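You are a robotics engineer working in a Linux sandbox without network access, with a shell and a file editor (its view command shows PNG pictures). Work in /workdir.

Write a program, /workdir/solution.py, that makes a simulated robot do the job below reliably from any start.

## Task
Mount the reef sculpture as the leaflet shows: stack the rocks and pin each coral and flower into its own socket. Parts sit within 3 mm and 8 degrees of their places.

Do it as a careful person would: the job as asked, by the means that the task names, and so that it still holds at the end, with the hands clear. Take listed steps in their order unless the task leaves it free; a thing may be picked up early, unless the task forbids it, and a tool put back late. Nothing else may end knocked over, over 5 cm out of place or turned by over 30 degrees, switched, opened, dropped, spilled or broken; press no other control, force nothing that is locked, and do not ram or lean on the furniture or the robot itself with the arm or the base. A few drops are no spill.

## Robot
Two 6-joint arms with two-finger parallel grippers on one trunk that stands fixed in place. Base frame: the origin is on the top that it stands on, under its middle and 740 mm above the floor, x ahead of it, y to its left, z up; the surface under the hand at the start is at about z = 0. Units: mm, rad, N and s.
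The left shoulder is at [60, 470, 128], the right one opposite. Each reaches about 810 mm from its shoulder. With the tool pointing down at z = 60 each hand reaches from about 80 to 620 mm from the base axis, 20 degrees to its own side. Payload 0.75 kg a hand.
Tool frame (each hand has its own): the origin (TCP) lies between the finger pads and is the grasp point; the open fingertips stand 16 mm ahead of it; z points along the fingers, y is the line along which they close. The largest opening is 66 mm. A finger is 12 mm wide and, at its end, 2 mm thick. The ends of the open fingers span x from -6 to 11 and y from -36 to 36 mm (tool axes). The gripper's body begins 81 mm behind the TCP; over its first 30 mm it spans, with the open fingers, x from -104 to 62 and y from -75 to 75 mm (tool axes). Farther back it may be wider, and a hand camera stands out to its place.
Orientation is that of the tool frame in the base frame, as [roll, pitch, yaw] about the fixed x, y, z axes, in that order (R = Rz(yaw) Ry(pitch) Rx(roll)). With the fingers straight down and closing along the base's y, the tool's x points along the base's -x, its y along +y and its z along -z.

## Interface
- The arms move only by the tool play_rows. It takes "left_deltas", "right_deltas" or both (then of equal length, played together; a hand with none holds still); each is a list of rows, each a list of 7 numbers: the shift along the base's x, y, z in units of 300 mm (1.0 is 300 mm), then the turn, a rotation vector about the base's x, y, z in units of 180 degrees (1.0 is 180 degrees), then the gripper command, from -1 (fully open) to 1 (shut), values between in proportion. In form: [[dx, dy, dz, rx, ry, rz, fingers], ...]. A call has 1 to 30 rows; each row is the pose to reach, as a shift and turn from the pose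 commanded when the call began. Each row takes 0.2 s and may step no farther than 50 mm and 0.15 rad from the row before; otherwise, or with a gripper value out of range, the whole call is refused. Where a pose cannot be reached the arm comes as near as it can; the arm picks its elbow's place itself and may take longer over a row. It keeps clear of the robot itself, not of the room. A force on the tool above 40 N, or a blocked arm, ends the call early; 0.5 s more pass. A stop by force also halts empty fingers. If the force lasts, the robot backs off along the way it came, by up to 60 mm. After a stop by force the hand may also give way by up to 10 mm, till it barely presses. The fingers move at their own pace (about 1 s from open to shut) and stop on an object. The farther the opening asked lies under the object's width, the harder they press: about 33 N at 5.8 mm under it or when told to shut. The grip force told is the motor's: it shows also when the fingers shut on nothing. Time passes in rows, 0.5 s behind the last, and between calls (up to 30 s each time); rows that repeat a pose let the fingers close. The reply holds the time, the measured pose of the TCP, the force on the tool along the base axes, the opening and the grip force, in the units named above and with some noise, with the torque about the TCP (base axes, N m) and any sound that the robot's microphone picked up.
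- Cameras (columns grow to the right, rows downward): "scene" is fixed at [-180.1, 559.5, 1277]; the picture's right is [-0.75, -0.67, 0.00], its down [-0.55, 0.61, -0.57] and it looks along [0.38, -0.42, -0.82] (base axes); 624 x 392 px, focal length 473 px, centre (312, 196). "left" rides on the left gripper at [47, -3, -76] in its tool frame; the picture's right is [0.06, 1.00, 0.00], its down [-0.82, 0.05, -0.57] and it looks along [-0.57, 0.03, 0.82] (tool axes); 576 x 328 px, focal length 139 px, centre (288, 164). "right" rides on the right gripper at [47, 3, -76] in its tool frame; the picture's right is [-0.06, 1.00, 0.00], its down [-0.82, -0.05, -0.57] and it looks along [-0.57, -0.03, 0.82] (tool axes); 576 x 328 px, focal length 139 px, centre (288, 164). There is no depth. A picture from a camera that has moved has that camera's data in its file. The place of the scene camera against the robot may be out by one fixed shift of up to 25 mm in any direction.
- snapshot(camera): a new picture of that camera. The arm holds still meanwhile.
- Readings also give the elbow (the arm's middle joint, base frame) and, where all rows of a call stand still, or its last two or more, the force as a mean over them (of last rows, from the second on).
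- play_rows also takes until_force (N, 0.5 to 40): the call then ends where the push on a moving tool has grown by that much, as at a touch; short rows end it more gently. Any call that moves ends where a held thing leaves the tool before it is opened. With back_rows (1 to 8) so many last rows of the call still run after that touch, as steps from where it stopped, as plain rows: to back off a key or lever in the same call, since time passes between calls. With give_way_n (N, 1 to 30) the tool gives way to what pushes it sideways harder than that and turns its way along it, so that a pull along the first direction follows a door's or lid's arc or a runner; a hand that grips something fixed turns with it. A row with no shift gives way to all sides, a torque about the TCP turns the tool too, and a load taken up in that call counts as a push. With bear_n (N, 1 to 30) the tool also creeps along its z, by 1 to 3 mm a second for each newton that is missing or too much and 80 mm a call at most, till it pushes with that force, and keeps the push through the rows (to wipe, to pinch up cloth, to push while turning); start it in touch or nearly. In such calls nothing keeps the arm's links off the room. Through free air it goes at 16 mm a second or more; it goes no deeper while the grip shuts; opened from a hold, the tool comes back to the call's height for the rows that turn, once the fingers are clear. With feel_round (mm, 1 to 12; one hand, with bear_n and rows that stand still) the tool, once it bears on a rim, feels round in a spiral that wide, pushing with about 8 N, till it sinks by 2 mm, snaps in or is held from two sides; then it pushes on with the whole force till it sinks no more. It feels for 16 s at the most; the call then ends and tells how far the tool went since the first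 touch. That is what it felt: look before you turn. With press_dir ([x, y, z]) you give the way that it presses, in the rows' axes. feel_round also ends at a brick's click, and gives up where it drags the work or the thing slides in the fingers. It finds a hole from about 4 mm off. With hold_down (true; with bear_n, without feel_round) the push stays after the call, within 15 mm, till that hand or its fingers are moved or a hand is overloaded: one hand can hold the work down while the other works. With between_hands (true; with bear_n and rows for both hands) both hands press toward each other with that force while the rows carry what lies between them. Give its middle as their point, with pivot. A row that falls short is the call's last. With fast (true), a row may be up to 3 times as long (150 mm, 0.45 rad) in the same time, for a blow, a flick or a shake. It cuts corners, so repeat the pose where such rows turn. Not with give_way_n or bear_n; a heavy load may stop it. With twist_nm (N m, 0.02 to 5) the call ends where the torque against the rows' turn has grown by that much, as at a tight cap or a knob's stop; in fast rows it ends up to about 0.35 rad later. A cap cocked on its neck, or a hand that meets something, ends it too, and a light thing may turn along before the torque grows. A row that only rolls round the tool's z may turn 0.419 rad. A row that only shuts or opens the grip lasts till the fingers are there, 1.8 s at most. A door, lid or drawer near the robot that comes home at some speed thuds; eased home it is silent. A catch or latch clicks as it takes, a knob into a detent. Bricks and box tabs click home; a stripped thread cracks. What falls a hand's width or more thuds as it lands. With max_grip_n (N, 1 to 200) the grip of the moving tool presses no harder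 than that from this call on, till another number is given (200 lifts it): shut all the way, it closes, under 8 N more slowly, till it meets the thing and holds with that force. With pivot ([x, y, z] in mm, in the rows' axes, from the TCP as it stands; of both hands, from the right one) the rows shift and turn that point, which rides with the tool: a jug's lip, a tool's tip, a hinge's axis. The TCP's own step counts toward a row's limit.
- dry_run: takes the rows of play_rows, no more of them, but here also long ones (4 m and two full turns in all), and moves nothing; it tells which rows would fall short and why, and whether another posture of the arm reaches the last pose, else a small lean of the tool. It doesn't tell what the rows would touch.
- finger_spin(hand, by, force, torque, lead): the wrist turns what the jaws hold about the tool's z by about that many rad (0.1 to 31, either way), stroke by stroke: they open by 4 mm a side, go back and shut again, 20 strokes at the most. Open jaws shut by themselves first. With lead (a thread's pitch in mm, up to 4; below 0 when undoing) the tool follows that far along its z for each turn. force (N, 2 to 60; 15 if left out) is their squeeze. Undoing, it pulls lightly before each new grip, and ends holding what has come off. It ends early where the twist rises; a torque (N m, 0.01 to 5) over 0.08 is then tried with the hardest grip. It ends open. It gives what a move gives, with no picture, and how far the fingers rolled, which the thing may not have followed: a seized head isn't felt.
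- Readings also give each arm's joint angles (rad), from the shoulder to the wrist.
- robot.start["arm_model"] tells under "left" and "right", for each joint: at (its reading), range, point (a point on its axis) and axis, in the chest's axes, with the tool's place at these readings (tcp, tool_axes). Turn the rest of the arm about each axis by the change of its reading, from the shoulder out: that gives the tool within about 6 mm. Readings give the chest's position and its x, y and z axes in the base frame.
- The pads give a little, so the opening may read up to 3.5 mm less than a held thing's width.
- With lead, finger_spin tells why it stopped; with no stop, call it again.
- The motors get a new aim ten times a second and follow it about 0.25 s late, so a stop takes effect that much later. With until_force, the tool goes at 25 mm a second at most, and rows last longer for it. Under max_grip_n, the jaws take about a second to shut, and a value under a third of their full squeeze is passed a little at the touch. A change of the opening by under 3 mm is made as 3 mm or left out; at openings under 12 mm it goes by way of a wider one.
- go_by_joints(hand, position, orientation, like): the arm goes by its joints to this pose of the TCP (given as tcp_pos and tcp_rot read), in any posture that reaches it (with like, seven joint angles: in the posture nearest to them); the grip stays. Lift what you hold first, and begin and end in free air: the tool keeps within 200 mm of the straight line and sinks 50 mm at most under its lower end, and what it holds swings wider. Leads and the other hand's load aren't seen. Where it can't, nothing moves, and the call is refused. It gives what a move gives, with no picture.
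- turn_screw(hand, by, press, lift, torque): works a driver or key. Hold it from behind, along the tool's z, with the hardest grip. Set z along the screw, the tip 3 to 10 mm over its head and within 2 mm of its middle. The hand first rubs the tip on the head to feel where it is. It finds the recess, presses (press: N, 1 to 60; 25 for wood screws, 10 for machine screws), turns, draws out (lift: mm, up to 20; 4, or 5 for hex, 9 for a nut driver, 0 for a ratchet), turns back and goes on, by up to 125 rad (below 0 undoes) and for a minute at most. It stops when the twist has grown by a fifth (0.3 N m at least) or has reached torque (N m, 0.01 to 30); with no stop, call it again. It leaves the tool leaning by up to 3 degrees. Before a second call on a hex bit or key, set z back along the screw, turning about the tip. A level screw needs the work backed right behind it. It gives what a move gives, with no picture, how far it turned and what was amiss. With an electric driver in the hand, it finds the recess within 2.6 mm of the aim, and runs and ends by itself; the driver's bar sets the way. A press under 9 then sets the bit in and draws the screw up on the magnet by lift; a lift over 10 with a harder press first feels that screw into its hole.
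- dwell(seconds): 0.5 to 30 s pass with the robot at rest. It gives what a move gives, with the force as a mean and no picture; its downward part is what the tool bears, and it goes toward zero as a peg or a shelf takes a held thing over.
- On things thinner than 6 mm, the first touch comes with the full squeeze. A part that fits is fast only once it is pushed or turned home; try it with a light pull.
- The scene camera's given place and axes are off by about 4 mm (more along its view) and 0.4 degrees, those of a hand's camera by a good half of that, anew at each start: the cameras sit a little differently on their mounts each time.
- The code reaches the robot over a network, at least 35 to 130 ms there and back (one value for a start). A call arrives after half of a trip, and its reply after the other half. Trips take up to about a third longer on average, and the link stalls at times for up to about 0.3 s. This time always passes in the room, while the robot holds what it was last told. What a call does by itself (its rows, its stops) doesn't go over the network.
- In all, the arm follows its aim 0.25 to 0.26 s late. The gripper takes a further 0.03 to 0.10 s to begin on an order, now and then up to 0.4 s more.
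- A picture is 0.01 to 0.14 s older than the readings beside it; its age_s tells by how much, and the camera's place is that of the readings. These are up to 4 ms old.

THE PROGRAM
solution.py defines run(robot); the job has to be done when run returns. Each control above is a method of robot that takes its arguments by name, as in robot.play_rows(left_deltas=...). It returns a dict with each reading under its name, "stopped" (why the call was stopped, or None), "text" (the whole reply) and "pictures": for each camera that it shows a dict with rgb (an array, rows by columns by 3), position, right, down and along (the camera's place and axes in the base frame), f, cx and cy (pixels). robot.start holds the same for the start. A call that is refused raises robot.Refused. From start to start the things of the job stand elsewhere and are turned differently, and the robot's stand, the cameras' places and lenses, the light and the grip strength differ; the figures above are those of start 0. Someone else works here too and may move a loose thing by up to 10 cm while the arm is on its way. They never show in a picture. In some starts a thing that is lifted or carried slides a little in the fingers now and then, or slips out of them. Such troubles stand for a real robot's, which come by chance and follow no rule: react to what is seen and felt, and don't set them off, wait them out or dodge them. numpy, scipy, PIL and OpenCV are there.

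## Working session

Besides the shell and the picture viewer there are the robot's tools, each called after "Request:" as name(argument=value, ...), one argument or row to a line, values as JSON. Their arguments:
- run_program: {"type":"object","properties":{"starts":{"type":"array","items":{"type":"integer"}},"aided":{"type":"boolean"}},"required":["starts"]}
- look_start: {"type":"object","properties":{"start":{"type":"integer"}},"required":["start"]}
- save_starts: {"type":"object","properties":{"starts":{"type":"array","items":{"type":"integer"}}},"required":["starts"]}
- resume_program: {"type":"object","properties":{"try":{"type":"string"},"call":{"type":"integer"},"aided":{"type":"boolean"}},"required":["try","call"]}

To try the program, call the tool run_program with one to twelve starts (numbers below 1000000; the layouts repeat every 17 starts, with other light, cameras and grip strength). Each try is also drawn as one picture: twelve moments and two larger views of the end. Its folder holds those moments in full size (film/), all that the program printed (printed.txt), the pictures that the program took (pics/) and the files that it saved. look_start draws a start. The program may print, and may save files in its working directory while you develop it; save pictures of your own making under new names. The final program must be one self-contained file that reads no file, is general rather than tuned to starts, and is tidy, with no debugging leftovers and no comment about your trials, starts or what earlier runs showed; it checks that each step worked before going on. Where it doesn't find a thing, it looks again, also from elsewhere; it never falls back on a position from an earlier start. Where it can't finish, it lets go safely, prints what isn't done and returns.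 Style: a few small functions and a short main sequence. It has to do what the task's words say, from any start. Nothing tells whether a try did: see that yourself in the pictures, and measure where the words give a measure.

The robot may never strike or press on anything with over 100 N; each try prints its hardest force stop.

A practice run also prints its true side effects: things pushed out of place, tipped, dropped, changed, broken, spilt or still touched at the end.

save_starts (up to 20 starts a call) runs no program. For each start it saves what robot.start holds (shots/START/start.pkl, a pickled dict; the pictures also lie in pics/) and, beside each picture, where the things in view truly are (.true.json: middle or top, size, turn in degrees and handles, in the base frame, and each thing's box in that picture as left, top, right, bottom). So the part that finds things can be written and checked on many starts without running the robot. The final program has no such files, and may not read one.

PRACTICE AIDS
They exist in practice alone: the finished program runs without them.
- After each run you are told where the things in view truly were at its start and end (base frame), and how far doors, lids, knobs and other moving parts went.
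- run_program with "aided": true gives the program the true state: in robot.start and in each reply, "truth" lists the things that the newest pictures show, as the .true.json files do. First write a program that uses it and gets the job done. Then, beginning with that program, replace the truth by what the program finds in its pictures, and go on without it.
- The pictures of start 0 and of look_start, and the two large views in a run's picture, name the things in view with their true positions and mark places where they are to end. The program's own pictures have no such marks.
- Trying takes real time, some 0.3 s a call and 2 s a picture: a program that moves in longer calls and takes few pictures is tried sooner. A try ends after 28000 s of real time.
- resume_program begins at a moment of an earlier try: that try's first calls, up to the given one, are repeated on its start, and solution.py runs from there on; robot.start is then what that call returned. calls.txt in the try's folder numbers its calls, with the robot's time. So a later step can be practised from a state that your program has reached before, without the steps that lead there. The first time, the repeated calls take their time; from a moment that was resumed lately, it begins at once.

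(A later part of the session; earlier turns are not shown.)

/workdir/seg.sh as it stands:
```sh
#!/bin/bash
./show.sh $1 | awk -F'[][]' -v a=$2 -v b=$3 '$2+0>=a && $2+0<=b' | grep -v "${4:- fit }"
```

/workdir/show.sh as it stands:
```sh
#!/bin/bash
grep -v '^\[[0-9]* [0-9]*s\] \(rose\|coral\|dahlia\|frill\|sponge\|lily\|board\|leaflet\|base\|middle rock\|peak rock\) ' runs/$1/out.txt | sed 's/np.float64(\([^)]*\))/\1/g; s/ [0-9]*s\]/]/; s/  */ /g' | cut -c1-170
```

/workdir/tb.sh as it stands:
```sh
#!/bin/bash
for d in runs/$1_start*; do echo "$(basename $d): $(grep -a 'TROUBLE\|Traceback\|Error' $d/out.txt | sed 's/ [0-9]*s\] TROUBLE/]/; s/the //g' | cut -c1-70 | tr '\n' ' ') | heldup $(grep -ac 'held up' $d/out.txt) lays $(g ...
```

Request:
run_program(
  starts=[17,19,20,21,22,24,25,26,27,30,31,32],
  aided=true,
)

```text
start 17: the program ran to its end; ended at 1441 s after 920 calls; force stops 0; side effects: none; picture: runs/022_start17/film.png
truly, at the start (base frame, mm): reef base middle [350.0, -40.0, 27.0], turned -90.0 degrees; middle rock middle [445.0, 250.0, 46.0], turned -84.0 degrees; peak rock middle [245.0, 185.0, 39.0], turned -90.0 degrees; pinned rose middle [245.0, -415.0, 24.0], turned -121.0 degrees; pinned tube sponge middle [245.0, 335.0, 32.0], turned 51.0 degrees; pinned dahlia middle [584.0, -311.0, 19.0], turned 13.0 degrees; pinned branch coral middle [325.0, 260.0, 27.0], turned -43.0 degrees; pinned lettuce coral middle [470.0, -415.0, 27.0], turned -58.0 degrees; pinned rose middle [320.0, -340.0, 24.0], turned -27.0 degrees; pinned tube sponge middle [395.0, -265.0, 32.0], turned 67.0 degrees; pinned dahlia middle [316.0, 485.0, 16.0], turned 0.0 degrees; pinned lettuce coral middle [159.0, 337.0, 20.0], turned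 156.0 degrees; pinned lettuce coral middle [220.0, -475.0, 20.0], turned 76.0 degrees; pinned rose middle [185.0, -333.0, 17.0], turned 77.0 degrees; pinned branch coral middle [427.0, 451.0, 20.0], turned -103.0 degrees; pinned dahlia middle [332.0, -572.0, 19.0], turned -148.0 degrees
truly, at the end (base frame, mm): reef base middle [350.0, -40.0, 27.0], turned -90.0 degrees; middle rock middle [350.0, -39.0, 68.0], turned -89.0 degrees; peak rock middle [349.0, -40.0, 94.0], turned -90.0 degrees; pinned rose middle [351.0, -104.0, 79.0], turned 180.0 degrees; pinned tube sponge middle [403.0, 50.0, 54.0], turned 29.0 degrees; pinned dahlia middle [393.0, -3.0, 81.0], turned -36.0 degrees; pinned branch coral middle [394.0, -75.0, 82.0], turned -13.0 degrees; pinned lettuce coral middle [435.0, -75.0, 49.0], turned 71.0 degrees; pinned rose middle [264.0, -75.0, 46.0], turned -48.0 degrees; pinned tube sponge middle [297.0, -129.0, 54.0], turned 67.0 degrees; pinned dahlia middle [350.0, 71.0, 48.0], turned -5.0 degrees; pinned lettuce coral middle [297.0, 50.0, 49.0], turned 6.0 degrees; pinned branch coral middle [403.0, -130.0, 49.0], turned -179.0 degrees; pinned lettuce coral middle [306.0, -76.0, 82.0], turned -74.0 degrees; pinned rose middle [306.0, -4.0, 79.0], turned -94.0 degrees; pinned branch coral middle [264.0, -6.0, 49.0], turned -112.0 degrees
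[918 1434s] seated dahlia True [ 0.5 -0.1  0.5]
[918 1434s]       covered [ 6.4 -9.8 10.4  0.   0.  -9.6  0.   0.   0.   3.8 -2.3 -3.8] [0. 0. 0. 0. 0. 0. 0. 0. 0. 0. 0. 0.]
The sculpture is mounted.

start 19: the program ran to its end; ended at 1501 s after 946 calls; force stops 0; side effects: none; picture: runs/022_start19/film.png
truly, at the start (base frame, mm): reef base middle [350.0, -40.0, 27.0], turned -90.0 degrees; middle rock middle [445.0, 250.0, 46.0], turned -84.0 degrees; peak rock middle [245.0, 185.0, 39.0], turned -90.0 degrees; pinned rose middle [264.0, -552.0, 17.0], turned 178.0 degrees; pinned tube sponge middle [157.0, 372.0, 25.0], turned -156.0 degrees; pinned dahlia middle [395.0, -340.0, 26.0], turned 114.0 degrees; pinned branch coral middle [305.0, 472.0, 20.0], turned -121.0 degrees; pinned lettuce coral middle [470.0, -415.0, 27.0], turned -58.0 degrees; pinned rose middle [536.0, -542.0, 17.0], turned -75.0 degrees; pinned tube sponge middle [585.0, -369.0, 25.0], turned 126.0 degrees; pinned dahlia middle [215.0, 436.0, 19.0], turned 109.0 degrees; pinned lettuce coral middle [245.0, 260.0, 27.0], turned 98.0 degrees; pinned branch coral middle [328.0, -515.0, 20.0], turned 94.0 degrees; pinned lettuce coral middle [201.0, -512.0, 20.0], turned 136.0 degrees; pinned rose middle [440.0, -548.0, 17.0], turned -142.0 degrees; pinned branch coral middle [398.0, 400.0, 10.0], turned 171.0 degrees
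truly, at the end (base frame, mm): reef base middle [350.0, -40.0, 27.0], turned -90.0 degrees; middle rock middle [350.0, -40.0, 68.0], turned -90.0 degrees; peak rock middle [349.0, -40.0, 94.0], turned -91.0 degrees; pinned rose middle [349.0, -104.0, 79.0], turned -52.0 degrees; pinned tube sponge middle [403.0, 50.0, 54.0], turned 154.0 degrees; pinned dahlia middle [394.0, -5.0, 81.0], turned 144.0 degrees; pinned branch coral middle [264.0, -5.0, 49.0], turned 168.0 degrees; pinned lettuce coral middle [305.0, -75.0, 82.0], turned -40.0 degrees; pinned rose middle [436.0, -6.0, 46.0], turned 94.0 degrees; pinned tube sponge middle [297.0, -130.0, 54.0], turned 164.0 degrees; pinned dahlia middle [350.0, 71.0, 48.0], turned -142.0 degrees; pinned lettuce coral middle [297.0, 50.0, 49.0], turned 58.0 degrees; pinned branch coral middle [403.0, -130.0, 49.0], turned 154.0 degrees; pinned lettuce coral middle [436.0, -75.0, 49.0], turned 155.0 degrees; pinned rose middle [264.0, -74.0, 46.0], turned -63.0 degrees; pinned branch coral middle [393.0, -76.0, 82.0], turned 17.0 degrees
[944 1493s] seated dahlia True [-0.5 -1.   0.2]
[944 1493s]       covered [ 6.2 -8.4  0.   5.5  0.   0.  21.7 12.1  6.3 -5.3] [0. 0. 0. 0. 0. 0. 0. 0. 0. 0.]
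The sculpture is mounted.

start 20: the program ran to its end; ended at 1326 s after 854 calls; force stops 0; side effects: none; picture: runs/022_start20/film.png
truly, at the start (base frame, mm): reef base middle [350.0, 60.0, 27.0], turned -90.0 degrees; middle rock middle [445.0, 350.0, 46.0], turned -84.0 degrees; peak rock middle [245.0, 285.0, 39.0], turned -90.0 degrees; pinned rose middle [70.0, -265.0, 17.0], turned 145.0 degrees; pinned tube sponge middle [245.0, 435.0, 32.0], turned 51.0 degrees; pinned dahlia middle [395.0, -240.0, 26.0], turned 114.0 degrees; pinned branch coral middle [372.0, 493.0, 20.0], turned -8.0 degrees; pinned lettuce coral middle [490.0, -373.0, 20.0], turned -129.0 degrees; pinned rose middle [529.0, -194.0, 17.0], turned 97.0 degrees; pinned tube sponge middle [395.0, -165.0, 32.0], turned 67.0 degrees; pinned dahlia middle [325.0, 285.0, 26.0], turned 4.0 degrees; pinned lettuce coral middle [245.0, 360.0, 27.0], turned 98.0 degrees; pinned branch coral middle [478.0, -443.0, 20.0], turned 107.0 degrees; pinned lettuce coral middle [320.0, -315.0, 27.0], turned 20.0 degrees; pinned rose middle [189.0, -247.0, 17.0], turned -55.0 degrees; pinned branch coral middle [302.0, 587.0, 20.0], turned -41.0 degrees
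truly, at the end (base frame, mm): reef base middle [350.0, 60.0, 27.0], turned -90.0 degrees; middle rock middle [350.0, 60.0, 68.0], turned -90.0 degrees; peak rock middle [350.0, 61.0, 94.0], turned -90.0 degrees; pinned rose middle [264.0, 26.0, 46.0], turned -125.0 degrees; pinned tube sponge middle [403.0, 150.0, 54.0], turned -149.0 degrees; pinned dahlia middle [394.0, 96.0, 81.0], turned 91.0 degrees; pinned branch coral middle [393.0, 24.0, 82.0], turned -87.0 degrees; pinned lettuce coral middle [306.0, 25.0, 82.0], turned -138.0 degrees; pinned rose middle [306.0, 96.0, 79.0], turned 108.0 degrees; pinned tube sponge middle [351.0, 124.0, 87.0], turned 136.0 degrees; pinned dahlia middle [350.0, 171.0, 48.0], turned -16.0 degrees; pinned lettuce coral middle [297.0, 149.0, 49.0], turned 79.0 degrees; pinned branch coral middle [403.0, -30.0, 49.0], turned -143.0 degrees; pinned lettuce coral middle [435.0, 26.0, 49.0], turned -5.0 degrees; pinned rose middle [436.0, 94.0, 46.0], turned -34.0 degrees; pinned branch coral middle [265.0, 94.0, 49.0], turned -141.0 degrees
[852 1321s] seated dahlia True [ 1.3 -0.2 -0.3]
[852 1321s]       covered [17.8  7.4  0.   0.   0.  -5.1 -0.4  0.  12.8  0. ] [0.  0.  0.  0.  0.  0.3 0.  0.  0.  0. ]
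The sculpture is mounted.

start 21: the program ran to its end; ended at 1318 s after 846 calls; force stops 0; side effects: none; picture: runs/022_start21/film.png
truly, at the start (base frame, mm): reef base middle [350.0, 60.0, 27.0], turned -90.0 degrees; middle rock middle [445.0, 350.0, 46.0], turned -84.0 degrees; peak rock middle [245.0, 285.0, 39.0], turned -90.0 degrees; pinned rose middle [245.0, -315.0, 24.0], turned -121.0 degrees; pinned tube sponge middle [161.0, 382.0, 25.0], turned 33.0 degrees; pinned dahlia middle [406.0, -453.0, 19.0], turned -152.0 degrees; pinned branch coral middle [485.0, 506.0, 20.0], turned -7.0 degrees; pinned lettuce coral middle [641.0, -427.0, 20.0], turned -154.0 degrees; pinned rose middle [91.0, -340.0, 17.0], turned 165.0 degrees; pinned tube sponge middle [395.0, -165.0, 32.0], turned 67.0 degrees; pinned dahlia middle [297.0, 546.0, 19.0], turned 63.0 degrees; pinned lettuce coral middle [245.0, 360.0, 27.0], turned 98.0 degrees; pinned branch coral middle [504.0, -77.0, 20.0], turned -89.0 degrees; pinned lettuce coral middle [320.0, -315.0, 27.0], turned 20.0 degrees; pinned rose middle [98.0, -277.0, 17.0], turned -136.0 degrees; pinned branch coral middle [502.0, 181.0, 20.0], turned 143.0 degrees
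truly, at the end (base frame, mm): reef base middle [350.0, 60.0, 27.0], turned -90.0 degrees; middle rock middle [349.0, 60.0, 68.0], turned -90.0 degrees; peak rock middle [349.0, 59.0, 94.0], turned -90.0 degrees; pinned rose middle [436.0, 94.0, 46.0], turned 65.0 degrees; pinned tube sponge middle [402.0, 150.0, 54.0], turned -17.0 degrees; pinned dahlia middle [350.0, -51.0, 48.0], turned -133.0 degrees; pinned branch coral middle [264.0, 95.0, 49.0], turned -87.0 degrees; pinned lettuce coral middle [305.0, 24.0, 82.0], turned -104.0 degrees; pinned rose middle [264.0, 25.0, 46.0], turned -25.0 degrees; pinned tube sponge middle [349.0, 124.0, 87.0], turned 56.0 degrees; pinned dahlia middle [350.0, 171.0, 48.0], turned -27.0 degrees; pinned lettuce coral middle [297.0, 150.0, 49.0], turned 80.0 degrees; pinned branch coral middle [403.0, -30.0, 49.0], turned -70.0 degrees; pinned lettuce coral middle [435.0, 25.0, 49.0], turned -8.0 degrees; pinned rose middle [305.0, 95.0, 79.0], turned 17.0 degrees; pinned branch coral middle [393.0, 24.0, 82.0], turned 124.0 degrees
[844 1310s] seated dahlia True [ 0.1 -0.9  0.5]
[844 1310s]       covered [23.   4.9  0.   0.   0.   0.   0.  -7.2 11.5 13.8  0.   0. ] [0. 0. 0. 0. 0. 0. 0. 0. 0. 0. 0. 0.]
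The sculpture is mounted.

start 22: the program ran to its end; ended at 1355 s after 867 calls; force stops 0; side effects: none; picture: runs/022_start22/film.png
truly, at the start (base frame, mm): reef base middle [350.0, 60.0, 27.0], turned -90.0 degrees; middle rock middle [445.0, 350.0, 46.0], turned -84.0 degrees; peak rock middle [245.0, 285.0, 39.0], turned -90.0 degrees; pinned rose middle [208.0, -409.0, 17.0], turned -102.0 degrees; pinned tube sponge middle [245.0, 435.0, 32.0], turned 51.0 degrees; pinned dahlia middle [438.0, -432.0, 19.0], turned -156.0 degrees; pinned branch coral middle [350.0, 545.0, 20.0], turned 177.0 degrees; pinned lettuce coral middle [470.0, -315.0, 27.0], turned -58.0 degrees; pinned rose middle [320.0, -240.0, 24.0], turned -27.0 degrees; pinned tube sponge middle [633.0, -347.0, 25.0], turned 4.0 degrees; pinned dahlia middle [325.0, 285.0, 26.0], turned 4.0 degrees; pinned lettuce coral middle [245.0, 360.0, 27.0], turned 98.0 degrees; pinned branch coral middle [356.0, -419.0, 20.0], turned 170.0 degrees; pinned lettuce coral middle [615.0, -233.0, 20.0], turned 125.0 degrees; pinned rose middle [101.0, -308.0, 17.0], turned -141.0 degrees; pinned branch coral middle [187.0, 524.0, 20.0], turned -138.0 degrees
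truly, at the end (base frame, mm): reef base middle [350.0, 60.0, 27.0], turned -90.0 degrees; middle rock middle [350.0, 60.0, 68.0], turned -91.0 degrees; peak rock middle [349.0, 60.0, 94.0], turned -91.0 degrees; pinned rose middle [349.0, -4.0, 79.0], turned 148.0 degrees; pinned tube sponge middle [403.0, 150.0, 54.0], turned -169.0 degrees; pinned dahlia middle [350.0, -51.0, 48.0], turned -135.0 degrees; pinned branch coral middle [265.0, 94.0, 49.0], turned 87.0 degrees; pinned lettuce coral middle [306.0, 25.0, 82.0], turned -38.0 degrees; pinned rose middle [307.0, 97.0, 79.0], turned -97.0 degrees; pinned tube sponge middle [297.0, -30.0, 54.0], turned 64.0 degrees; pinned dahlia middle [350.0, 171.0, 48.0], turned -28.0 degrees; pinned lettuce coral middle [297.0, 149.0, 49.0], turned 78.0 degrees; pinned branch coral middle [403.0, -30.0, 49.0], turned -160.0 degrees; pinned lettuce coral middle [435.0, 26.0, 49.0], turned -145.0 degrees; pinned rose middle [436.0, 95.0, 46.0], turned -125.0 degrees; pinned branch coral middle [393.0, 24.0, 82.0], turned 1.0 degrees
[865 1350s] seated dahlia True [ 1.3 -0.8  0.5]
[865 1350s]       covered [16.8  4.5  0.   0.   0.   0.   0.   0.   0.  -9.5 -0.1] [0.  0.  0.  0.  0.  0.  1.8 0.  0.  0.  0. ]
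The sculpture is mounted.

start 24: the program ran to its end; ended at 1508 s after 931 calls; force stops 0; side effects: none; picture: runs/022_start24/film.png
truly, at the start (base frame, mm): reef base middle [350.0, -40.0, 27.0], turned -90.0 degrees; middle rock middle [445.0, 250.0, 46.0], turned -84.0 degrees; peak rock middle [245.0, 185.0, 39.0], turned -90.0 degrees; pinned rose middle [201.0, -536.0, 17.0], turned 56.0 degrees; pinned tube sponge middle [171.0, 302.0, 25.0], turned 102.0 degrees; pinned dahlia middle [395.0, -340.0, 26.0], turned 114.0 degrees; pinned branch coral middle [325.0, 260.0, 27.0], turned -43.0 degrees; pinned lettuce coral middle [470.0, -415.0, 27.0], turned -58.0 degrees; pinned rose middle [616.0, -312.0, 17.0], turned -21.0 degrees; pinned tube sponge middle [591.0, -425.0, 25.0], turned -48.0 degrees; pinned dahlia middle [309.0, 444.0, 19.0], turned 9.0 degrees; pinned lettuce coral middle [245.0, 260.0, 27.0], turned 98.0 degrees; pinned branch coral middle [395.0, -415.0, 27.0], turned 161.0 degrees; pinned lettuce coral middle [319.0, -540.0, 20.0], turned 111.0 degrees; pinned rose middle [245.0, -340.0, 24.0], turned -168.0 degrees; pinned branch coral middle [280.0, 460.0, 10.0], turned 39.0 degrees
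truly, at the end (base frame, mm): reef base middle [350.0, -40.0, 27.0], turned -90.0 degrees; middle rock middle [350.0, -39.0, 68.0], turned -90.0 degrees; peak rock middle [350.0, -39.0, 94.0], turned -90.0 degrees; pinned rose middle [350.0, -103.0, 79.0], turned -25.0 degrees; pinned tube sponge middle [403.0, 50.0, 54.0], turned -17.0 degrees; pinned dahlia middle [394.0, -3.0, 81.0], turned 144.0 degrees; pinned branch coral middle [394.0, -75.0, 82.0], turned -18.0 degrees; pinned lettuce coral middle [436.0, -74.0, 49.0], turned 101.0 degrees; pinned rose middle [306.0, -3.0, 79.0], turned -51.0 degrees; pinned tube sponge middle [298.0, -130.0, 54.0], turned 12.0 degrees; pinned dahlia middle [350.0, 71.0, 48.0], turned 85.0 degrees; pinned lettuce coral middle [297.0, 50.0, 49.0], turned 98.0 degrees; pinned branch coral middle [403.0, -130.0, 49.0], turned -158.0 degrees; pinned lettuce coral middle [306.0, -75.0, 82.0], turned -137.0 degrees; pinned rose middle [264.0, -74.0, 46.0], turned 173.0 degrees; pinned branch coral middle [264.0, -5.0, 49.0], turned -155.0 degrees
[929 1500s] seated dahlia True [-0.  -0.3  0.4]
[929 1500s]       covered [ 1.4 -9.8 -1.1  0.   0.  -9.6  0.  -9.7 12.7  2.5  0.  -8.2] [0. 0. 0. 0. 0. 0. 0. 0. 0. 0. 0. 0.]
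The sculpture is mounted.

start 25: the program ran to its end; ended at 1330 s after 868 calls; force stops 0; side effects: none; picture: runs/022_start25/film.png
truly, at the start (base frame, mm): reef base middle [350.0, 10.0, 27.0], turned -90.0 degrees; middle rock middle [445.0, 300.0, 46.0], turned -84.0 degrees; peak rock middle [245.0, 235.0, 39.0], turned -90.0 degrees; pinned rose middle [683.0, -308.0, 17.0], turned -80.0 degrees; pinned tube sponge middle [167.0, 365.0, 25.0], turned 145.0 degrees; pinned dahlia middle [395.0, -290.0, 26.0], turned 114.0 degrees; pinned branch coral middle [325.0, 310.0, 27.0], turned -43.0 degrees; pinned lettuce coral middle [625.0, -285.0, 20.0], turned -77.0 degrees; pinned rose middle [320.0, -290.0, 24.0], turned -27.0 degrees; pinned tube sponge middle [395.0, -215.0, 32.0], turned 67.0 degrees; pinned dahlia middle [412.0, 531.0, 19.0], turned -173.0 degrees; pinned lettuce coral middle [245.0, 310.0, 27.0], turned 98.0 degrees; pinned lettuce coral middle [279.0, -520.0, 20.0], turned 32.0 degrees; pinned rose middle [185.0, -373.0, 17.0], turned -103.0 degrees; pinned branch coral middle [325.0, 385.0, 27.0], turned -90.0 degrees; pinned tube sponge middle [394.0, -460.0, 25.0], turned 11.0 degrees
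truly, at the end (base frame, mm): reef base middle [350.0, 10.0, 27.0], turned -90.0 degrees; middle rock middle [350.0, 10.0, 68.0], turned -91.0 degrees; peak rock middle [350.0, 9.0, 94.0], turned -90.0 degrees; pinned rose middle [435.0, 44.0, 46.0], turned -65.0 degrees; pinned tube sponge middle [403.0, 100.0, 54.0], turned -54.0 degrees; pinned dahlia middle [394.0, 45.0, 81.0], turned 121.0 degrees; pinned branch coral middle [393.0, -26.0, 82.0], turned -24.0 degrees; pinned lettuce coral middle [435.0, -24.0, 49.0], turned -106.0 degrees; pinned rose middle [306.0, 46.0, 79.0], turned -26.0 degrees; pinned tube sponge middle [350.0, 74.0, 87.0], turned 78.0 degrees; pinned dahlia middle [350.0, 121.0, 48.0], turned 96.0 degrees; pinned lettuce coral middle [297.0, 100.0, 49.0], turned 98.0 degrees; pinned branch coral middle [403.0, -80.0, 49.0], turned 120.0 degrees; pinned lettuce coral middle [305.0, -25.0, 82.0], turned 81.0 degrees; pinned rose middle [349.0, -54.0, 79.0], turned 135.0 degrees; pinned branch coral middle [264.0, 45.0, 49.0], turned -140.0 degrees
[866 1324s] seated dahlia True [ 0.6 -0.3 -0.4]
[866 1324s]       covered [-4.7 -5.8  0.  14.   0.  17.6  0.   0.  -3.1  0.  -0.1  3.7  6.4 16.7  0.6] [0.  0.  0.  0.  0.  0.5 0.  0.  0.  0.  0.  0.  0.  0.  0. ]
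The sculpture is mounted.

start 26: the program ran to its end; ended at 1405 s after 932 calls; force stops 0; side effects: none; picture: runs/022_start26/film.png
truly, at the start (base frame, mm): reef base middle [350.0, -40.0, 27.0], turned -90.0 degrees; middle rock middle [445.0, 250.0, 46.0], turned -84.0 degrees; peak rock middle [245.0, 185.0, 39.0], turned -90.0 degrees; pinned rose middle [245.0, -415.0, 24.0], turned -121.0 degrees; pinned tube sponge middle [165.0, 292.0, 25.0], turned 11.0 degrees; pinned dahlia middle [610.0, -293.0, 19.0], turned 51.0 degrees; pinned branch coral middle [325.0, 260.0, 27.0], turned -43.0 degrees; pinned lettuce coral middle [586.0, -362.0, 20.0], turned 13.0 degrees; pinned rose middle [320.0, -340.0, 24.0], turned -27.0 degrees; pinned tube sponge middle [395.0, -265.0, 32.0], turned 67.0 degrees; pinned dahlia middle [252.0, 493.0, 12.0], turned 84.0 degrees; pinned lettuce coral middle [245.0, 260.0, 27.0], turned 98.0 degrees; pinned branch coral middle [502.0, -179.0, 20.0], turned -103.0 degrees; pinned lettuce coral middle [397.0, -545.0, 20.0], turned -100.0 degrees; pinned rose middle [123.0, -301.0, 17.0], turned 132.0 degrees; pinned branch coral middle [325.0, 335.0, 27.0], turned -90.0 degrees
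truly, at the end (base frame, mm): reef base middle [350.0, -40.0, 27.0], turned -90.0 degrees; middle rock middle [350.0, -39.0, 68.0], turned -90.0 degrees; peak rock middle [351.0, -39.0, 94.0], turned -90.0 degrees; pinned rose middle [265.0, -74.0, 46.0], turned 107.0 degrees; pinned tube sponge middle [403.0, 50.0, 54.0], turned -102.0 degrees; pinned dahlia middle [394.0, -3.0, 81.0], turned -106.0 degrees; pinned branch coral middle [394.0, -75.0, 82.0], turned -73.0 degrees; pinned lettuce coral middle [436.0, -74.0, 49.0], turned 112.0 degrees; pinned rose middle [436.0, -6.0, 46.0], turned -46.0 degrees; pinned tube sponge middle [297.0, -130.0, 54.0], turned 87.0 degrees; pinned dahlia middle [350.0, 71.0, 48.0], turned 84.0 degrees; pinned lettuce coral middle [297.0, 50.0, 49.0], turned 57.0 degrees; pinned branch coral middle [403.0, -130.0, 49.0], turned -73.0 degrees; pinned lettuce coral middle [307.0, -75.0, 82.0], turned -60.0 degrees; pinned rose middle [306.0, -4.0, 79.0], turned -68.0 degrees; pinned branch coral middle [264.0, -6.0, 49.0], turned -142.0 degrees
[930 1398s] seated dahlia True [-0.3  0.2  1.1]
[930 1398s]       covered [ 2.7 -9.8 -8.5  0.   0.  -9.6  0.   0.   0.7  8.8 -5.9 -6.8 -7.1] [0. 0. 0. 0. 0. 0. 0. 0. 0. 0. 0. 0. 0.]
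The sculpture is mounted.

start 27: the program ran to its end; ended at 2031 s after 1323 calls; force stops 0; side effects: none; picture: runs/022_start27/film.png
truly, at the start (base frame, mm): reef base middle [350.0, -40.0, 27.0], turned -90.0 degrees; middle rock middle [445.0, 250.0, 46.0], turned -84.0 degrees; peak rock middle [245.0, 185.0, 39.0], turned -90.0 degrees; pinned rose middle [349.0, -556.0, 17.0], turned 68.0 degrees; pinned tube sponge middle [176.0, 321.0, 12.0], turned -107.0 degrees; pinned dahlia middle [570.0, -309.0, 19.0], turned 27.0 degrees; pinned branch coral middle [211.0, 442.0, 20.0], turned -68.0 degrees; pinned lettuce coral middle [470.0, -415.0, 27.0], turned -58.0 degrees; pinned rose middle [320.0, -340.0, 24.0], turned -27.0 degrees; pinned tube sponge middle [665.0, -413.0, 25.0], turned -18.0 degrees; pinned dahlia middle [325.0, 185.0, 26.0], turned 4.0 degrees; pinned lettuce coral middle [245.0, 260.0, 27.0], turned 98.0 degrees; pinned lettuce coral middle [320.0, -415.0, 27.0], turned 20.0 degrees; pinned rose middle [249.0, -558.0, 17.0], turned 137.0 degrees; pinned branch coral middle [437.0, 439.0, 20.0], turned 53.0 degrees; pinned dahlia middle [135.0, -362.0, 19.0], turned 6.0 degrees
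truly, at the end (base frame, mm): reef base middle [350.0, -40.0, 27.0], turned -90.0 degrees; middle rock middle [350.0, -40.0, 68.0], turned -90.0 degrees; peak rock middle [351.0, -40.0, 94.0], turned -90.0 degrees; pinned rose middle [265.0, -74.0, 46.0], turned 158.0 degrees; pinned tube sponge middle [403.0, 50.0, 54.0], turned -37.0 degrees; pinned dahlia middle [394.0, -5.0, 81.0], turned 47.0 degrees; pinned branch coral middle [264.0, -6.0, 49.0], turned 64.0 degrees; pinned lettuce coral middle [435.0, -74.0, 49.0], turned 86.0 degrees; pinned rose middle [306.0, -5.0, 79.0], turned -5.0 degrees; pinned tube sponge middle [298.0, -129.0, 54.0], turned 11.0 degrees; pinned dahlia middle [350.0, 71.0, 48.0], turned 34.0 degrees; pinned lettuce coral middle [297.0, 50.0, 49.0], turned 68.0 degrees; pinned branch coral middle [403.0, -130.0, 49.0], turned -14.0 degrees; pinned lettuce coral middle [306.0, -76.0, 82.0], turned 42.0 degrees; pinned rose middle [350.0, -105.0, 79.0], turned -101.0 degrees; pinned branch coral middle [394.0, -76.0, 82.0], turned -18.0 degrees
[1321 2022s] seated dahlia True [-0.6 -2.3 -0.1]
[1321 2022s]       covered [-4.9 -3.2 -5.3  0.   0.  -9.6  0.   0.   7.1 -2.4] [0. 0. 0. 0. 0. 0. 0. 0. 0. 0.]
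The sculpture is mounted.

start 30: the program ran to its end; ended at 1421 s after 881 calls; force stops 0; side effects: none; picture: runs/022_start30/film.png
truly, at the start (base frame, mm): reef base middle [350.0, 60.0, 27.0], turned -90.0 degrees; middle rock middle [445.0, 350.0, 46.0], turned -84.0 degrees; peak rock middle [245.0, 285.0, 39.0], turned -90.0 degrees; pinned rose middle [330.0, -407.0, 17.0], turned 177.0 degrees; pinned tube sponge middle [245.0, 435.0, 32.0], turned 51.0 degrees; pinned dahlia middle [240.0, -414.0, 19.0], turned -13.0 degrees; pinned branch coral middle [298.0, 543.0, 20.0], turned 164.0 degrees; pinned rose middle [320.0, -240.0, 24.0], turned -27.0 degrees; pinned tube sponge middle [671.0, -291.0, 25.0], turned -45.0 degrees; pinned dahlia middle [505.0, 81.0, 19.0], turned -4.0 degrees; pinned lettuce coral middle [245.0, 360.0, 27.0], turned 98.0 degrees; pinned branch coral middle [332.0, -474.0, 20.0], turned -41.0 degrees; pinned lettuce coral middle [117.0, -336.0, 20.0], turned -84.0 degrees; pinned rose middle [622.0, -402.0, 11.0], turned 92.0 degrees; pinned branch coral middle [353.0, 618.0, 20.0], turned -104.0 degrees; pinned dahlia middle [470.0, -240.0, 26.0], turned -105.0 degrees
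truly, at the end (base frame, mm): reef base middle [350.0, 60.0, 27.0], turned -90.0 degrees; middle rock middle [349.0, 60.0, 68.0], turned -90.0 degrees; peak rock middle [349.0, 61.0, 94.0], turned -90.0 degrees; pinned rose middle [264.0, 26.0, 46.0], turned 128.0 degrees; pinned dahlia middle [350.0, -51.0, 48.0], turned -73.0 degrees; pinned branch coral middle [393.0, 25.0, 82.0], turned 134.0 degrees; pinned lettuce coral middle [306.0, 24.0, 82.0], turned 65.0 degrees; pinned rose middle [436.0, 94.0, 46.0], turned 145.0 degrees; pinned tube sponge middle [297.0, -30.0, 54.0], turned -5.0 degrees; pinned dahlia middle [350.0, 171.0, 48.0], turned -13.0 degrees; pinned lettuce coral middle [297.0, 150.0, 49.0], turned 79.0 degrees; pinned branch coral middle [403.0, -30.0, 49.0], turned 18.0 degrees; pinned lettuce coral middle [436.0, 26.0, 49.0], turned 105.0 degrees; pinned rose middle [349.0, -4.0, 79.0], turned -6.0 degrees; pinned branch coral middle [264.0, 94.0, 49.0], turned 155.0 degrees; pinned dahlia middle [393.0, 96.0, 81.0], turned 133.0 degrees
[879 1415s] seated dahlia True [-0.5  0.5 -0.2]
[879 1415s]       covered [16.1  0.4  0.   0.   0.   0.   0.  -8.  -5.2  3.3 -7.7 -9.3  0. ] [0. 0. 0. 0. 0. 0. 0. 0. 0. 0. 0. 0. 0.]
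The sculpture is mounted.

start 31: the program ran to its end; ended at 1458 s after 917 calls; force stops 0; side effects: none; picture: runs/022_start31/film.png
truly, at the start (base frame, mm): reef base middle [350.0, -40.0, 27.0], turned -90.0 degrees; middle rock middle [445.0, 250.0, 46.0], turned -84.0 degrees; peak rock middle [245.0, 185.0, 39.0], turned -90.0 degrees; pinned rose middle [170.0, -392.0, 17.0], turned -25.0 degrees; pinned tube sponge middle [114.0, 322.0, 25.0], turned -171.0 degrees; pinned dahlia middle [395.0, -340.0, 26.0], turned 114.0 degrees; pinned branch coral middle [219.0, 400.0, 10.0], turned 56.0 degrees; pinned lettuce coral middle [621.0, -307.0, 20.0], turned -89.0 degrees; pinned rose middle [502.0, -206.0, 17.0], turned 92.0 degrees; pinned tube sponge middle [540.0, -408.0, 11.0], turned 75.0 degrees; pinned dahlia middle [325.0, 185.0, 26.0], turned 4.0 degrees; pinned lettuce coral middle [245.0, 260.0, 27.0], turned 98.0 degrees; pinned branch coral middle [469.0, -540.0, 20.0], turned -167.0 degrees; pinned lettuce coral middle [226.0, -504.0, 20.0], turned 1.0 degrees; pinned rose middle [245.0, -340.0, 24.0], turned -168.0 degrees; pinned branch coral middle [426.0, 519.0, 20.0], turned 126.0 degrees
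truly, at the end (base frame, mm): reef base middle [350.0, -40.0, 27.0], turned -90.0 degrees; middle rock middle [350.0, -40.0, 68.0], turned -91.0 degrees; peak rock middle [350.0, -39.0, 94.0], turned -91.0 degrees; pinned rose middle [264.0, -74.0, 46.0], turned -120.0 degrees; pinned tube sponge middle [403.0, 50.0, 54.0], turned 16.0 degrees; pinned dahlia middle [395.0, -5.0, 81.0], turned 144.0 degrees; pinned branch coral middle [394.0, -76.0, 82.0], turned 105.0 degrees; pinned lettuce coral middle [436.0, -74.0, 49.0], turned 1.0 degrees; pinned rose middle [306.0, -3.0, 79.0], turned 23.0 degrees; pinned tube sponge middle [297.0, -130.0, 54.0], turned 155.0 degrees; pinned dahlia middle [350.0, 71.0, 48.0], turned -27.0 degrees; pinned lettuce coral middle [297.0, 50.0, 49.0], turned 57.0 degrees; pinned branch coral middle [403.0, -130.0, 49.0], turned -36.0 degrees; pinned lettuce coral middle [306.0, -75.0, 82.0], turned -149.0 degrees; pinned rose middle [435.0, -6.0, 46.0], turned 172.0 degrees; pinned branch coral middle [264.0, -6.0, 49.0], turned 46.0 degrees
[915 1452s] seated dahlia True [ 1.5 -1.5 -0.4]
[915 1452s]       covered [-9.5 -9.4  0.   0.  -9.8 -8.2  0.   3.8 -9.4  0.1 -3.   0. ] [0. 0. 0. 0. 0. 0. 0. 0. 0. 0. 0. 0.]
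The sculpture is mounted.

start 32: the program ran to its end; ended at 1429 s after 913 calls; force stops 0; side effects: none; picture: runs/022_start32/film.png
truly, at the start (base frame, mm): reef base middle [350.0, -40.0, 27.0], turned -90.0 degrees; middle rock middle [445.0, 250.0, 46.0], turned -84.0 degrees; peak rock middle [245.0, 185.0, 39.0], turned -90.0 degrees; pinned rose middle [331.0, -522.0, 17.0], turned 67.0 degrees; pinned tube sponge middle [245.0, 335.0, 32.0], turned 51.0 degrees; pinned dahlia middle [395.0, -340.0, 26.0], turned 114.0 degrees; pinned branch coral middle [325.0, 260.0, 27.0], turned -43.0 degrees; pinned lettuce coral middle [547.0, -539.0, 20.0], turned -174.0 degrees; pinned rose middle [61.0, -326.0, 17.0], turned 84.0 degrees; pinned tube sponge middle [626.0, -326.0, 25.0], turned -24.0 degrees; pinned dahlia middle [325.0, 185.0, 26.0], turned 4.0 degrees; pinned lettuce coral middle [128.0, 338.0, 20.0], turned 97.0 degrees; pinned branch coral middle [292.0, -534.0, 10.0], turned -104.0 degrees; pinned lettuce coral middle [582.0, -407.0, 20.0], turned -124.0 degrees; pinned rose middle [184.0, -285.0, 17.0], turned 149.0 degrees; pinned branch coral middle [362.0, 433.0, 20.0], turned -14.0 degrees
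truly, at the end (base frame, mm): reef base middle [350.0, -40.0, 27.0], turned -90.0 degrees; middle rock middle [350.0, -40.0, 68.0], turned -89.0 degrees; peak rock middle [350.0, -41.0, 94.0], turned -88.0 degrees; pinned rose middle [264.0, -74.0, 46.0], turned 165.0 degrees; pinned tube sponge middle [403.0, 49.0, 54.0], turned -18.0 degrees; pinned dahlia middle [393.0, -3.0, 81.0], turned 163.0 degrees; pinned branch coral middle [394.0, -75.0, 82.0], turned -74.0 degrees; pinned lettuce coral middle [307.0, -77.0, 82.0], turned -93.0 degrees; pinned rose middle [436.0, -6.0, 46.0], turned -135.0 degrees; pinned tube sponge middle [297.0, -130.0, 54.0], turned -4.0 degrees; pinned dahlia middle [350.0, 71.0, 48.0], turned -36.0 degrees; pinned lettuce coral middle [297.0, 50.0, 49.0], turned -113.0 degrees; pinned branch coral middle [403.0, -130.0, 49.0], turned 92.0 degrees; pinned lettuce coral middle [436.0, -74.0, 49.0], turned 46.0 degrees; pinned rose middle [306.0, -5.0, 79.0], turned -12.0 degrees; pinned branch coral middle [264.0, -6.0, 49.0], turned -85.0 degrees
[911 1421s] seated dahlia True [-0.3  0.1  0.9]
[911 1421s]       covered [-9.4 -9.2  0.   0.   0.   0.   5.1 -7.1] [0. 0. 0. 0. 0. 0. 0. 0.]
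The sculpture is mounted.
```

```bash
cd /workdir; cp -r src old/src_022; ./tb.sh 022; ls runs/022_start27 runs/022_start27/film | head -30
```

```text
022_start17: [121] place of middle rock is not where it was  | heldup 0 lays 1 short 0
022_start19: [122] place of middle rock is not where it was  | heldup 2 lays 1 short 0
022_start20:  | heldup 0 lays 1 short 0
022_start21:  | heldup 0 lays 1 short 0
022_start22:  | heldup 0 lays 1 short 0
022_start24: [124] place of middle rock is not where it was  | heldup 2 lays 1 short 0
022_start25:  | heldup 0 lays 1 short 0
022_start26:  | heldup 7 lays 1 short 0
022_start27: [346] frill does not go in [999] fingers do not get to sponge  | heldup 21 lays 3 short 0
022_start30:  | heldup 0 lays 2 short 0
022_start31:  | heldup 1 lays 3 short 0
022_start32:  | heldup 3 lays 1 short 0
runs/022_start27:
cal.npy
calls.txt
film
film.png
log.pkl
out.txt
pics
printed.txt
scenes.pkl
solution.py

runs/022_start27/film:
00_0s.png
01_49s.png
02_102s.png
03_207s.png
04_326s.png
05_502s.png
06_771s.png
07_958s.png
08_1179s.png
09_1459s.png
10_1798s.png
11_2031s.png
```

View /workdir/runs/022_start27/film.png

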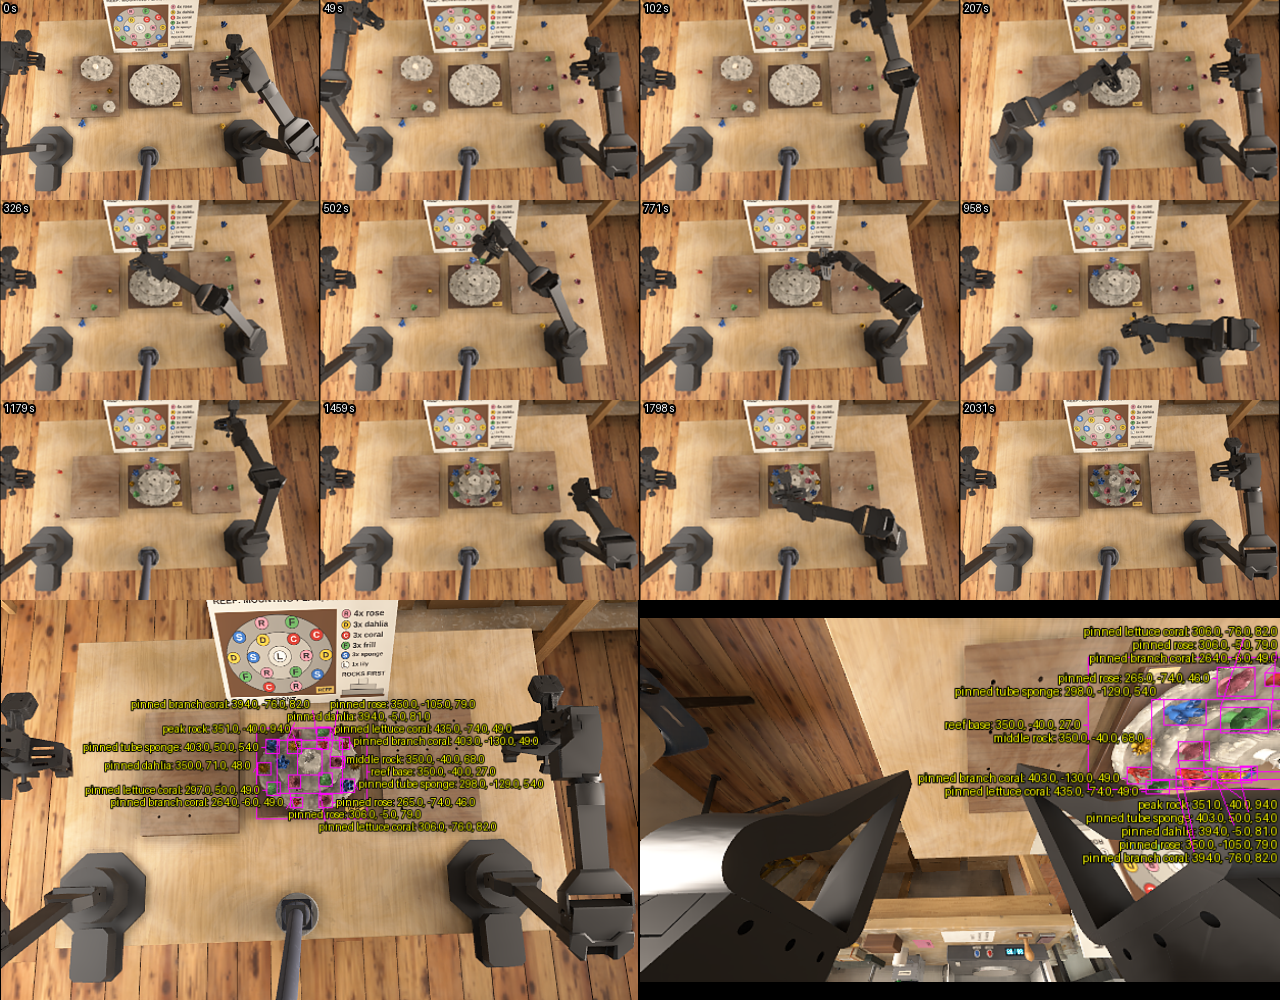

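```bash
cd /workdir; ./seg.sh 022_start17 100 190 | grep -v dropped | head -24; ./seg.sh 022_start27 240 346 XXX | grep -v 'dropped' | head -48
```

```text
[100] ===== middle rock base [ 0. 0. 32.8]
[107] examined middle rock True [454.8 247.3 53.3] 0 -152
[107] grip middle rock left score 9.63 pick 7.44 hold 20.0 38.0
[114] at grip [0.6 0.6 0.6]
[118] hold not seen
[118] seat plan 7.37 (0.0, 0.0)
[120] hold not seen
[120] seat 0 [0. 0. 0.]
[121] hold not seen
[121] seat 0 [0. 0. 0.]
[121] TROUBLE the place of the middle rock is not where it was
[172] seat plan 7.37 (0.0, 0.0)
[175] hold not seen
[175] seat 1 [-3.8 -0.3 0.1]
[180] hold not seen
[180] seat 1 [-1.8 0.3 0. ]
[183] over (0, 0) [ 0.2 -0.1 15.2]
[187] in [ 1.7 -0. 0.7]
[240] at grip [ 0.7 -0.4 -0. ]
[244] fit frill 0.92 [ 2. -0.6 -1. ] [-0.9 -0.8 -0. ]
[244] hold [ 1.7 -1.2 -1. ] [ 0.8 -0.8 -0.4] 32.1
[244] seat plan 5.39 (2.443460952792061, 0.0)
[246] fit frill 0.93 [ 1.3 0.7 -1.8] [ 0. -1.6 0. ]
[246] hold [-1.4 0.3 -1.8] [-0.1 -1.6 -0. ] 32.1
[246] ring True [-0. 0.1 0. ]
[250] fit frill 0.93 [ 1. -0.2 -0.4] [-0.4 -0.9 0. ]
[250] hold [-0.7 0.8 -0.4] [ 0.3 -0.9 -0.2] 32.1
[250] ring True [-0.3 -0.2 -0. ]
[252] over (0, 0) [ 0.5 -0.2 16.6]
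[256] held up [0.4 0. 9.5]
[261] fit frill 0.94 [ 0.4 0. -0.4] [-0.2 -0.1 0. ]
[261] hold [-0.3 0.2 -0.4] [ 0.2 -0.1 -0.1] 32.1
[261] ring True [-0.2 0.1 0. ]
[265] over (0, 0) [ 0.6 0.1 15.5]
[269] held up [0.6 0.7 9.1]
[274] fit frill 0.94 [ 0.1 -0.1 -0.1] [-0.3 0.2 -0. ]
[274] hold [-0. 0.1 -0.1] [ 0.3 0.2 -0.1] 32.1
[274] ring True [-0.1 -0.4 -0. ]
[278] over (2.5, 0) [ 0.5 -0.5 14.1]
[282] held up [0.4 0.4 8.8]
[287] fit frill 0.94 [-0.9 -0.2 0.2] [-0.4 1.5 -0. ]
[287] hold [ 0.8 -0.4 0.2] [ 0.4 1.5 -0.1] 31.9
[287] ring False None
[291] over (-2.5, 0) [ 0.7 -0.2 14.1]
[295] held up [0.6 0.2 9.1]
[300] fit frill 0.94 [-0.8 -0.1 0.1] [-0.2 1.7 -0. ]
[300] hold [ 0.7 -0.4 0.1] [ 0.3 1.7 -0.1] 31.9
[300] ring False None
[302] over (0, 2.5) [-0.2 -0.6 15. ]
[306] held up [0.5 0.8 9.5]
[311] fit frill 0.94 [ 1.2 0.1 -0.3] [ 0. -1.5 0. ]
[311] hold [-1. 0.7 -0.3] [-0.1 -1.5 -0. ] 31.9
[311] ring True [-0.4 0. 0. ]
[315] over (0, -2.5) [ 0.1 -0.3 10.6]
[319] held up [ 0.2 -0.1 8.9]
[324] fit frill 0.95 [ 0.1 -0.1 -0.1] [-0.1 -0.2 0. ]
[324] hold [-0.1 0.1 -0.1] [ 0.1 -0.2 -0.1] 31.9
[324] ring True [-0.1 0.1 0. ]
[327] over (4.5, 0) [ 0.6 -0.6 16.8]
[331] held up [ 0.5 -0.1 8.7]
[336] fit frill 0.95 [-0.7 -0. 0. ] [-0. 1.2 -0. ]
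[336] hold [ 0.5 -0.4 0. ] [0.1 1.2 0. ] 31.9
[336] ring True [ 0.7 -0.9 0. ]
[340] over (-4.5, 0) [ 0.3 -0.7 12.3]
[344] held up [0.5 0.1 9. ]
[346] TROUBLE the frill does not go in
```

```bash
cd /workdir; for s in 19 24 26 27 31 32; do echo "-- $s"; ./show.sh 022_start$s | awk '/\] grip /{g=$0} /=====/{e=$0} /held up/{n[g" | "e]++} END{for(k in n) print n[k], k}' | sed 's/score [-0-9.]* pick [-0-9.]*//; s/\(hold [-0-9]*\)\.[0-9]*/\1/' | cut -c1-130; done
```

```text
-- 19
2 [269] grip rose right  hold 12 46.0 | [263] ===== rose base [ 85.6 34.3 -13. ]
-- 24
2 [275] grip frill right  hold 30 46.0 | [269] ===== frill base [ 85.6 -34.3 -13. ]
-- 26
1 [831] grip lily right  hold 36 50.0 | [825] ===== lily peak rock [ 0. 0. -13.]
6 [215] grip frill right  hold 36 46.0 | [209] ===== frill base [ 85.6 -34.3 -13. ]
-- 27
2 [651] grip dahlia right  hold 50 46.0 | [645] ===== dahlia base [ 0. -111. -13.]
14 [232] grip frill right  hold 30 46.0 | [226] ===== frill base [ 85.6 -34.3 -13. ]
1 [107] grip middle rock left  hold 20 38.0 | [100] ===== middle rock base [ 0. 0. 32.8]
4 [483] grip coral right  hold 36 46.0 | [477] ===== coral base [ 52.9 -90. -13. ]
-- 31
1 [421] grip sponge right  hold 42 46.0 | [414] ===== sponge base [-52.9 -90. -13. ]
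-- 32
1 [191] grip rose right  hold 21 46.0 | [184] ===== rose base [ 85.6 34.3 -13. ]
2 [244] grip frill right  hold 36 46.0 | [238] ===== frill base [ 85.6 -34.3 -13. ]
```

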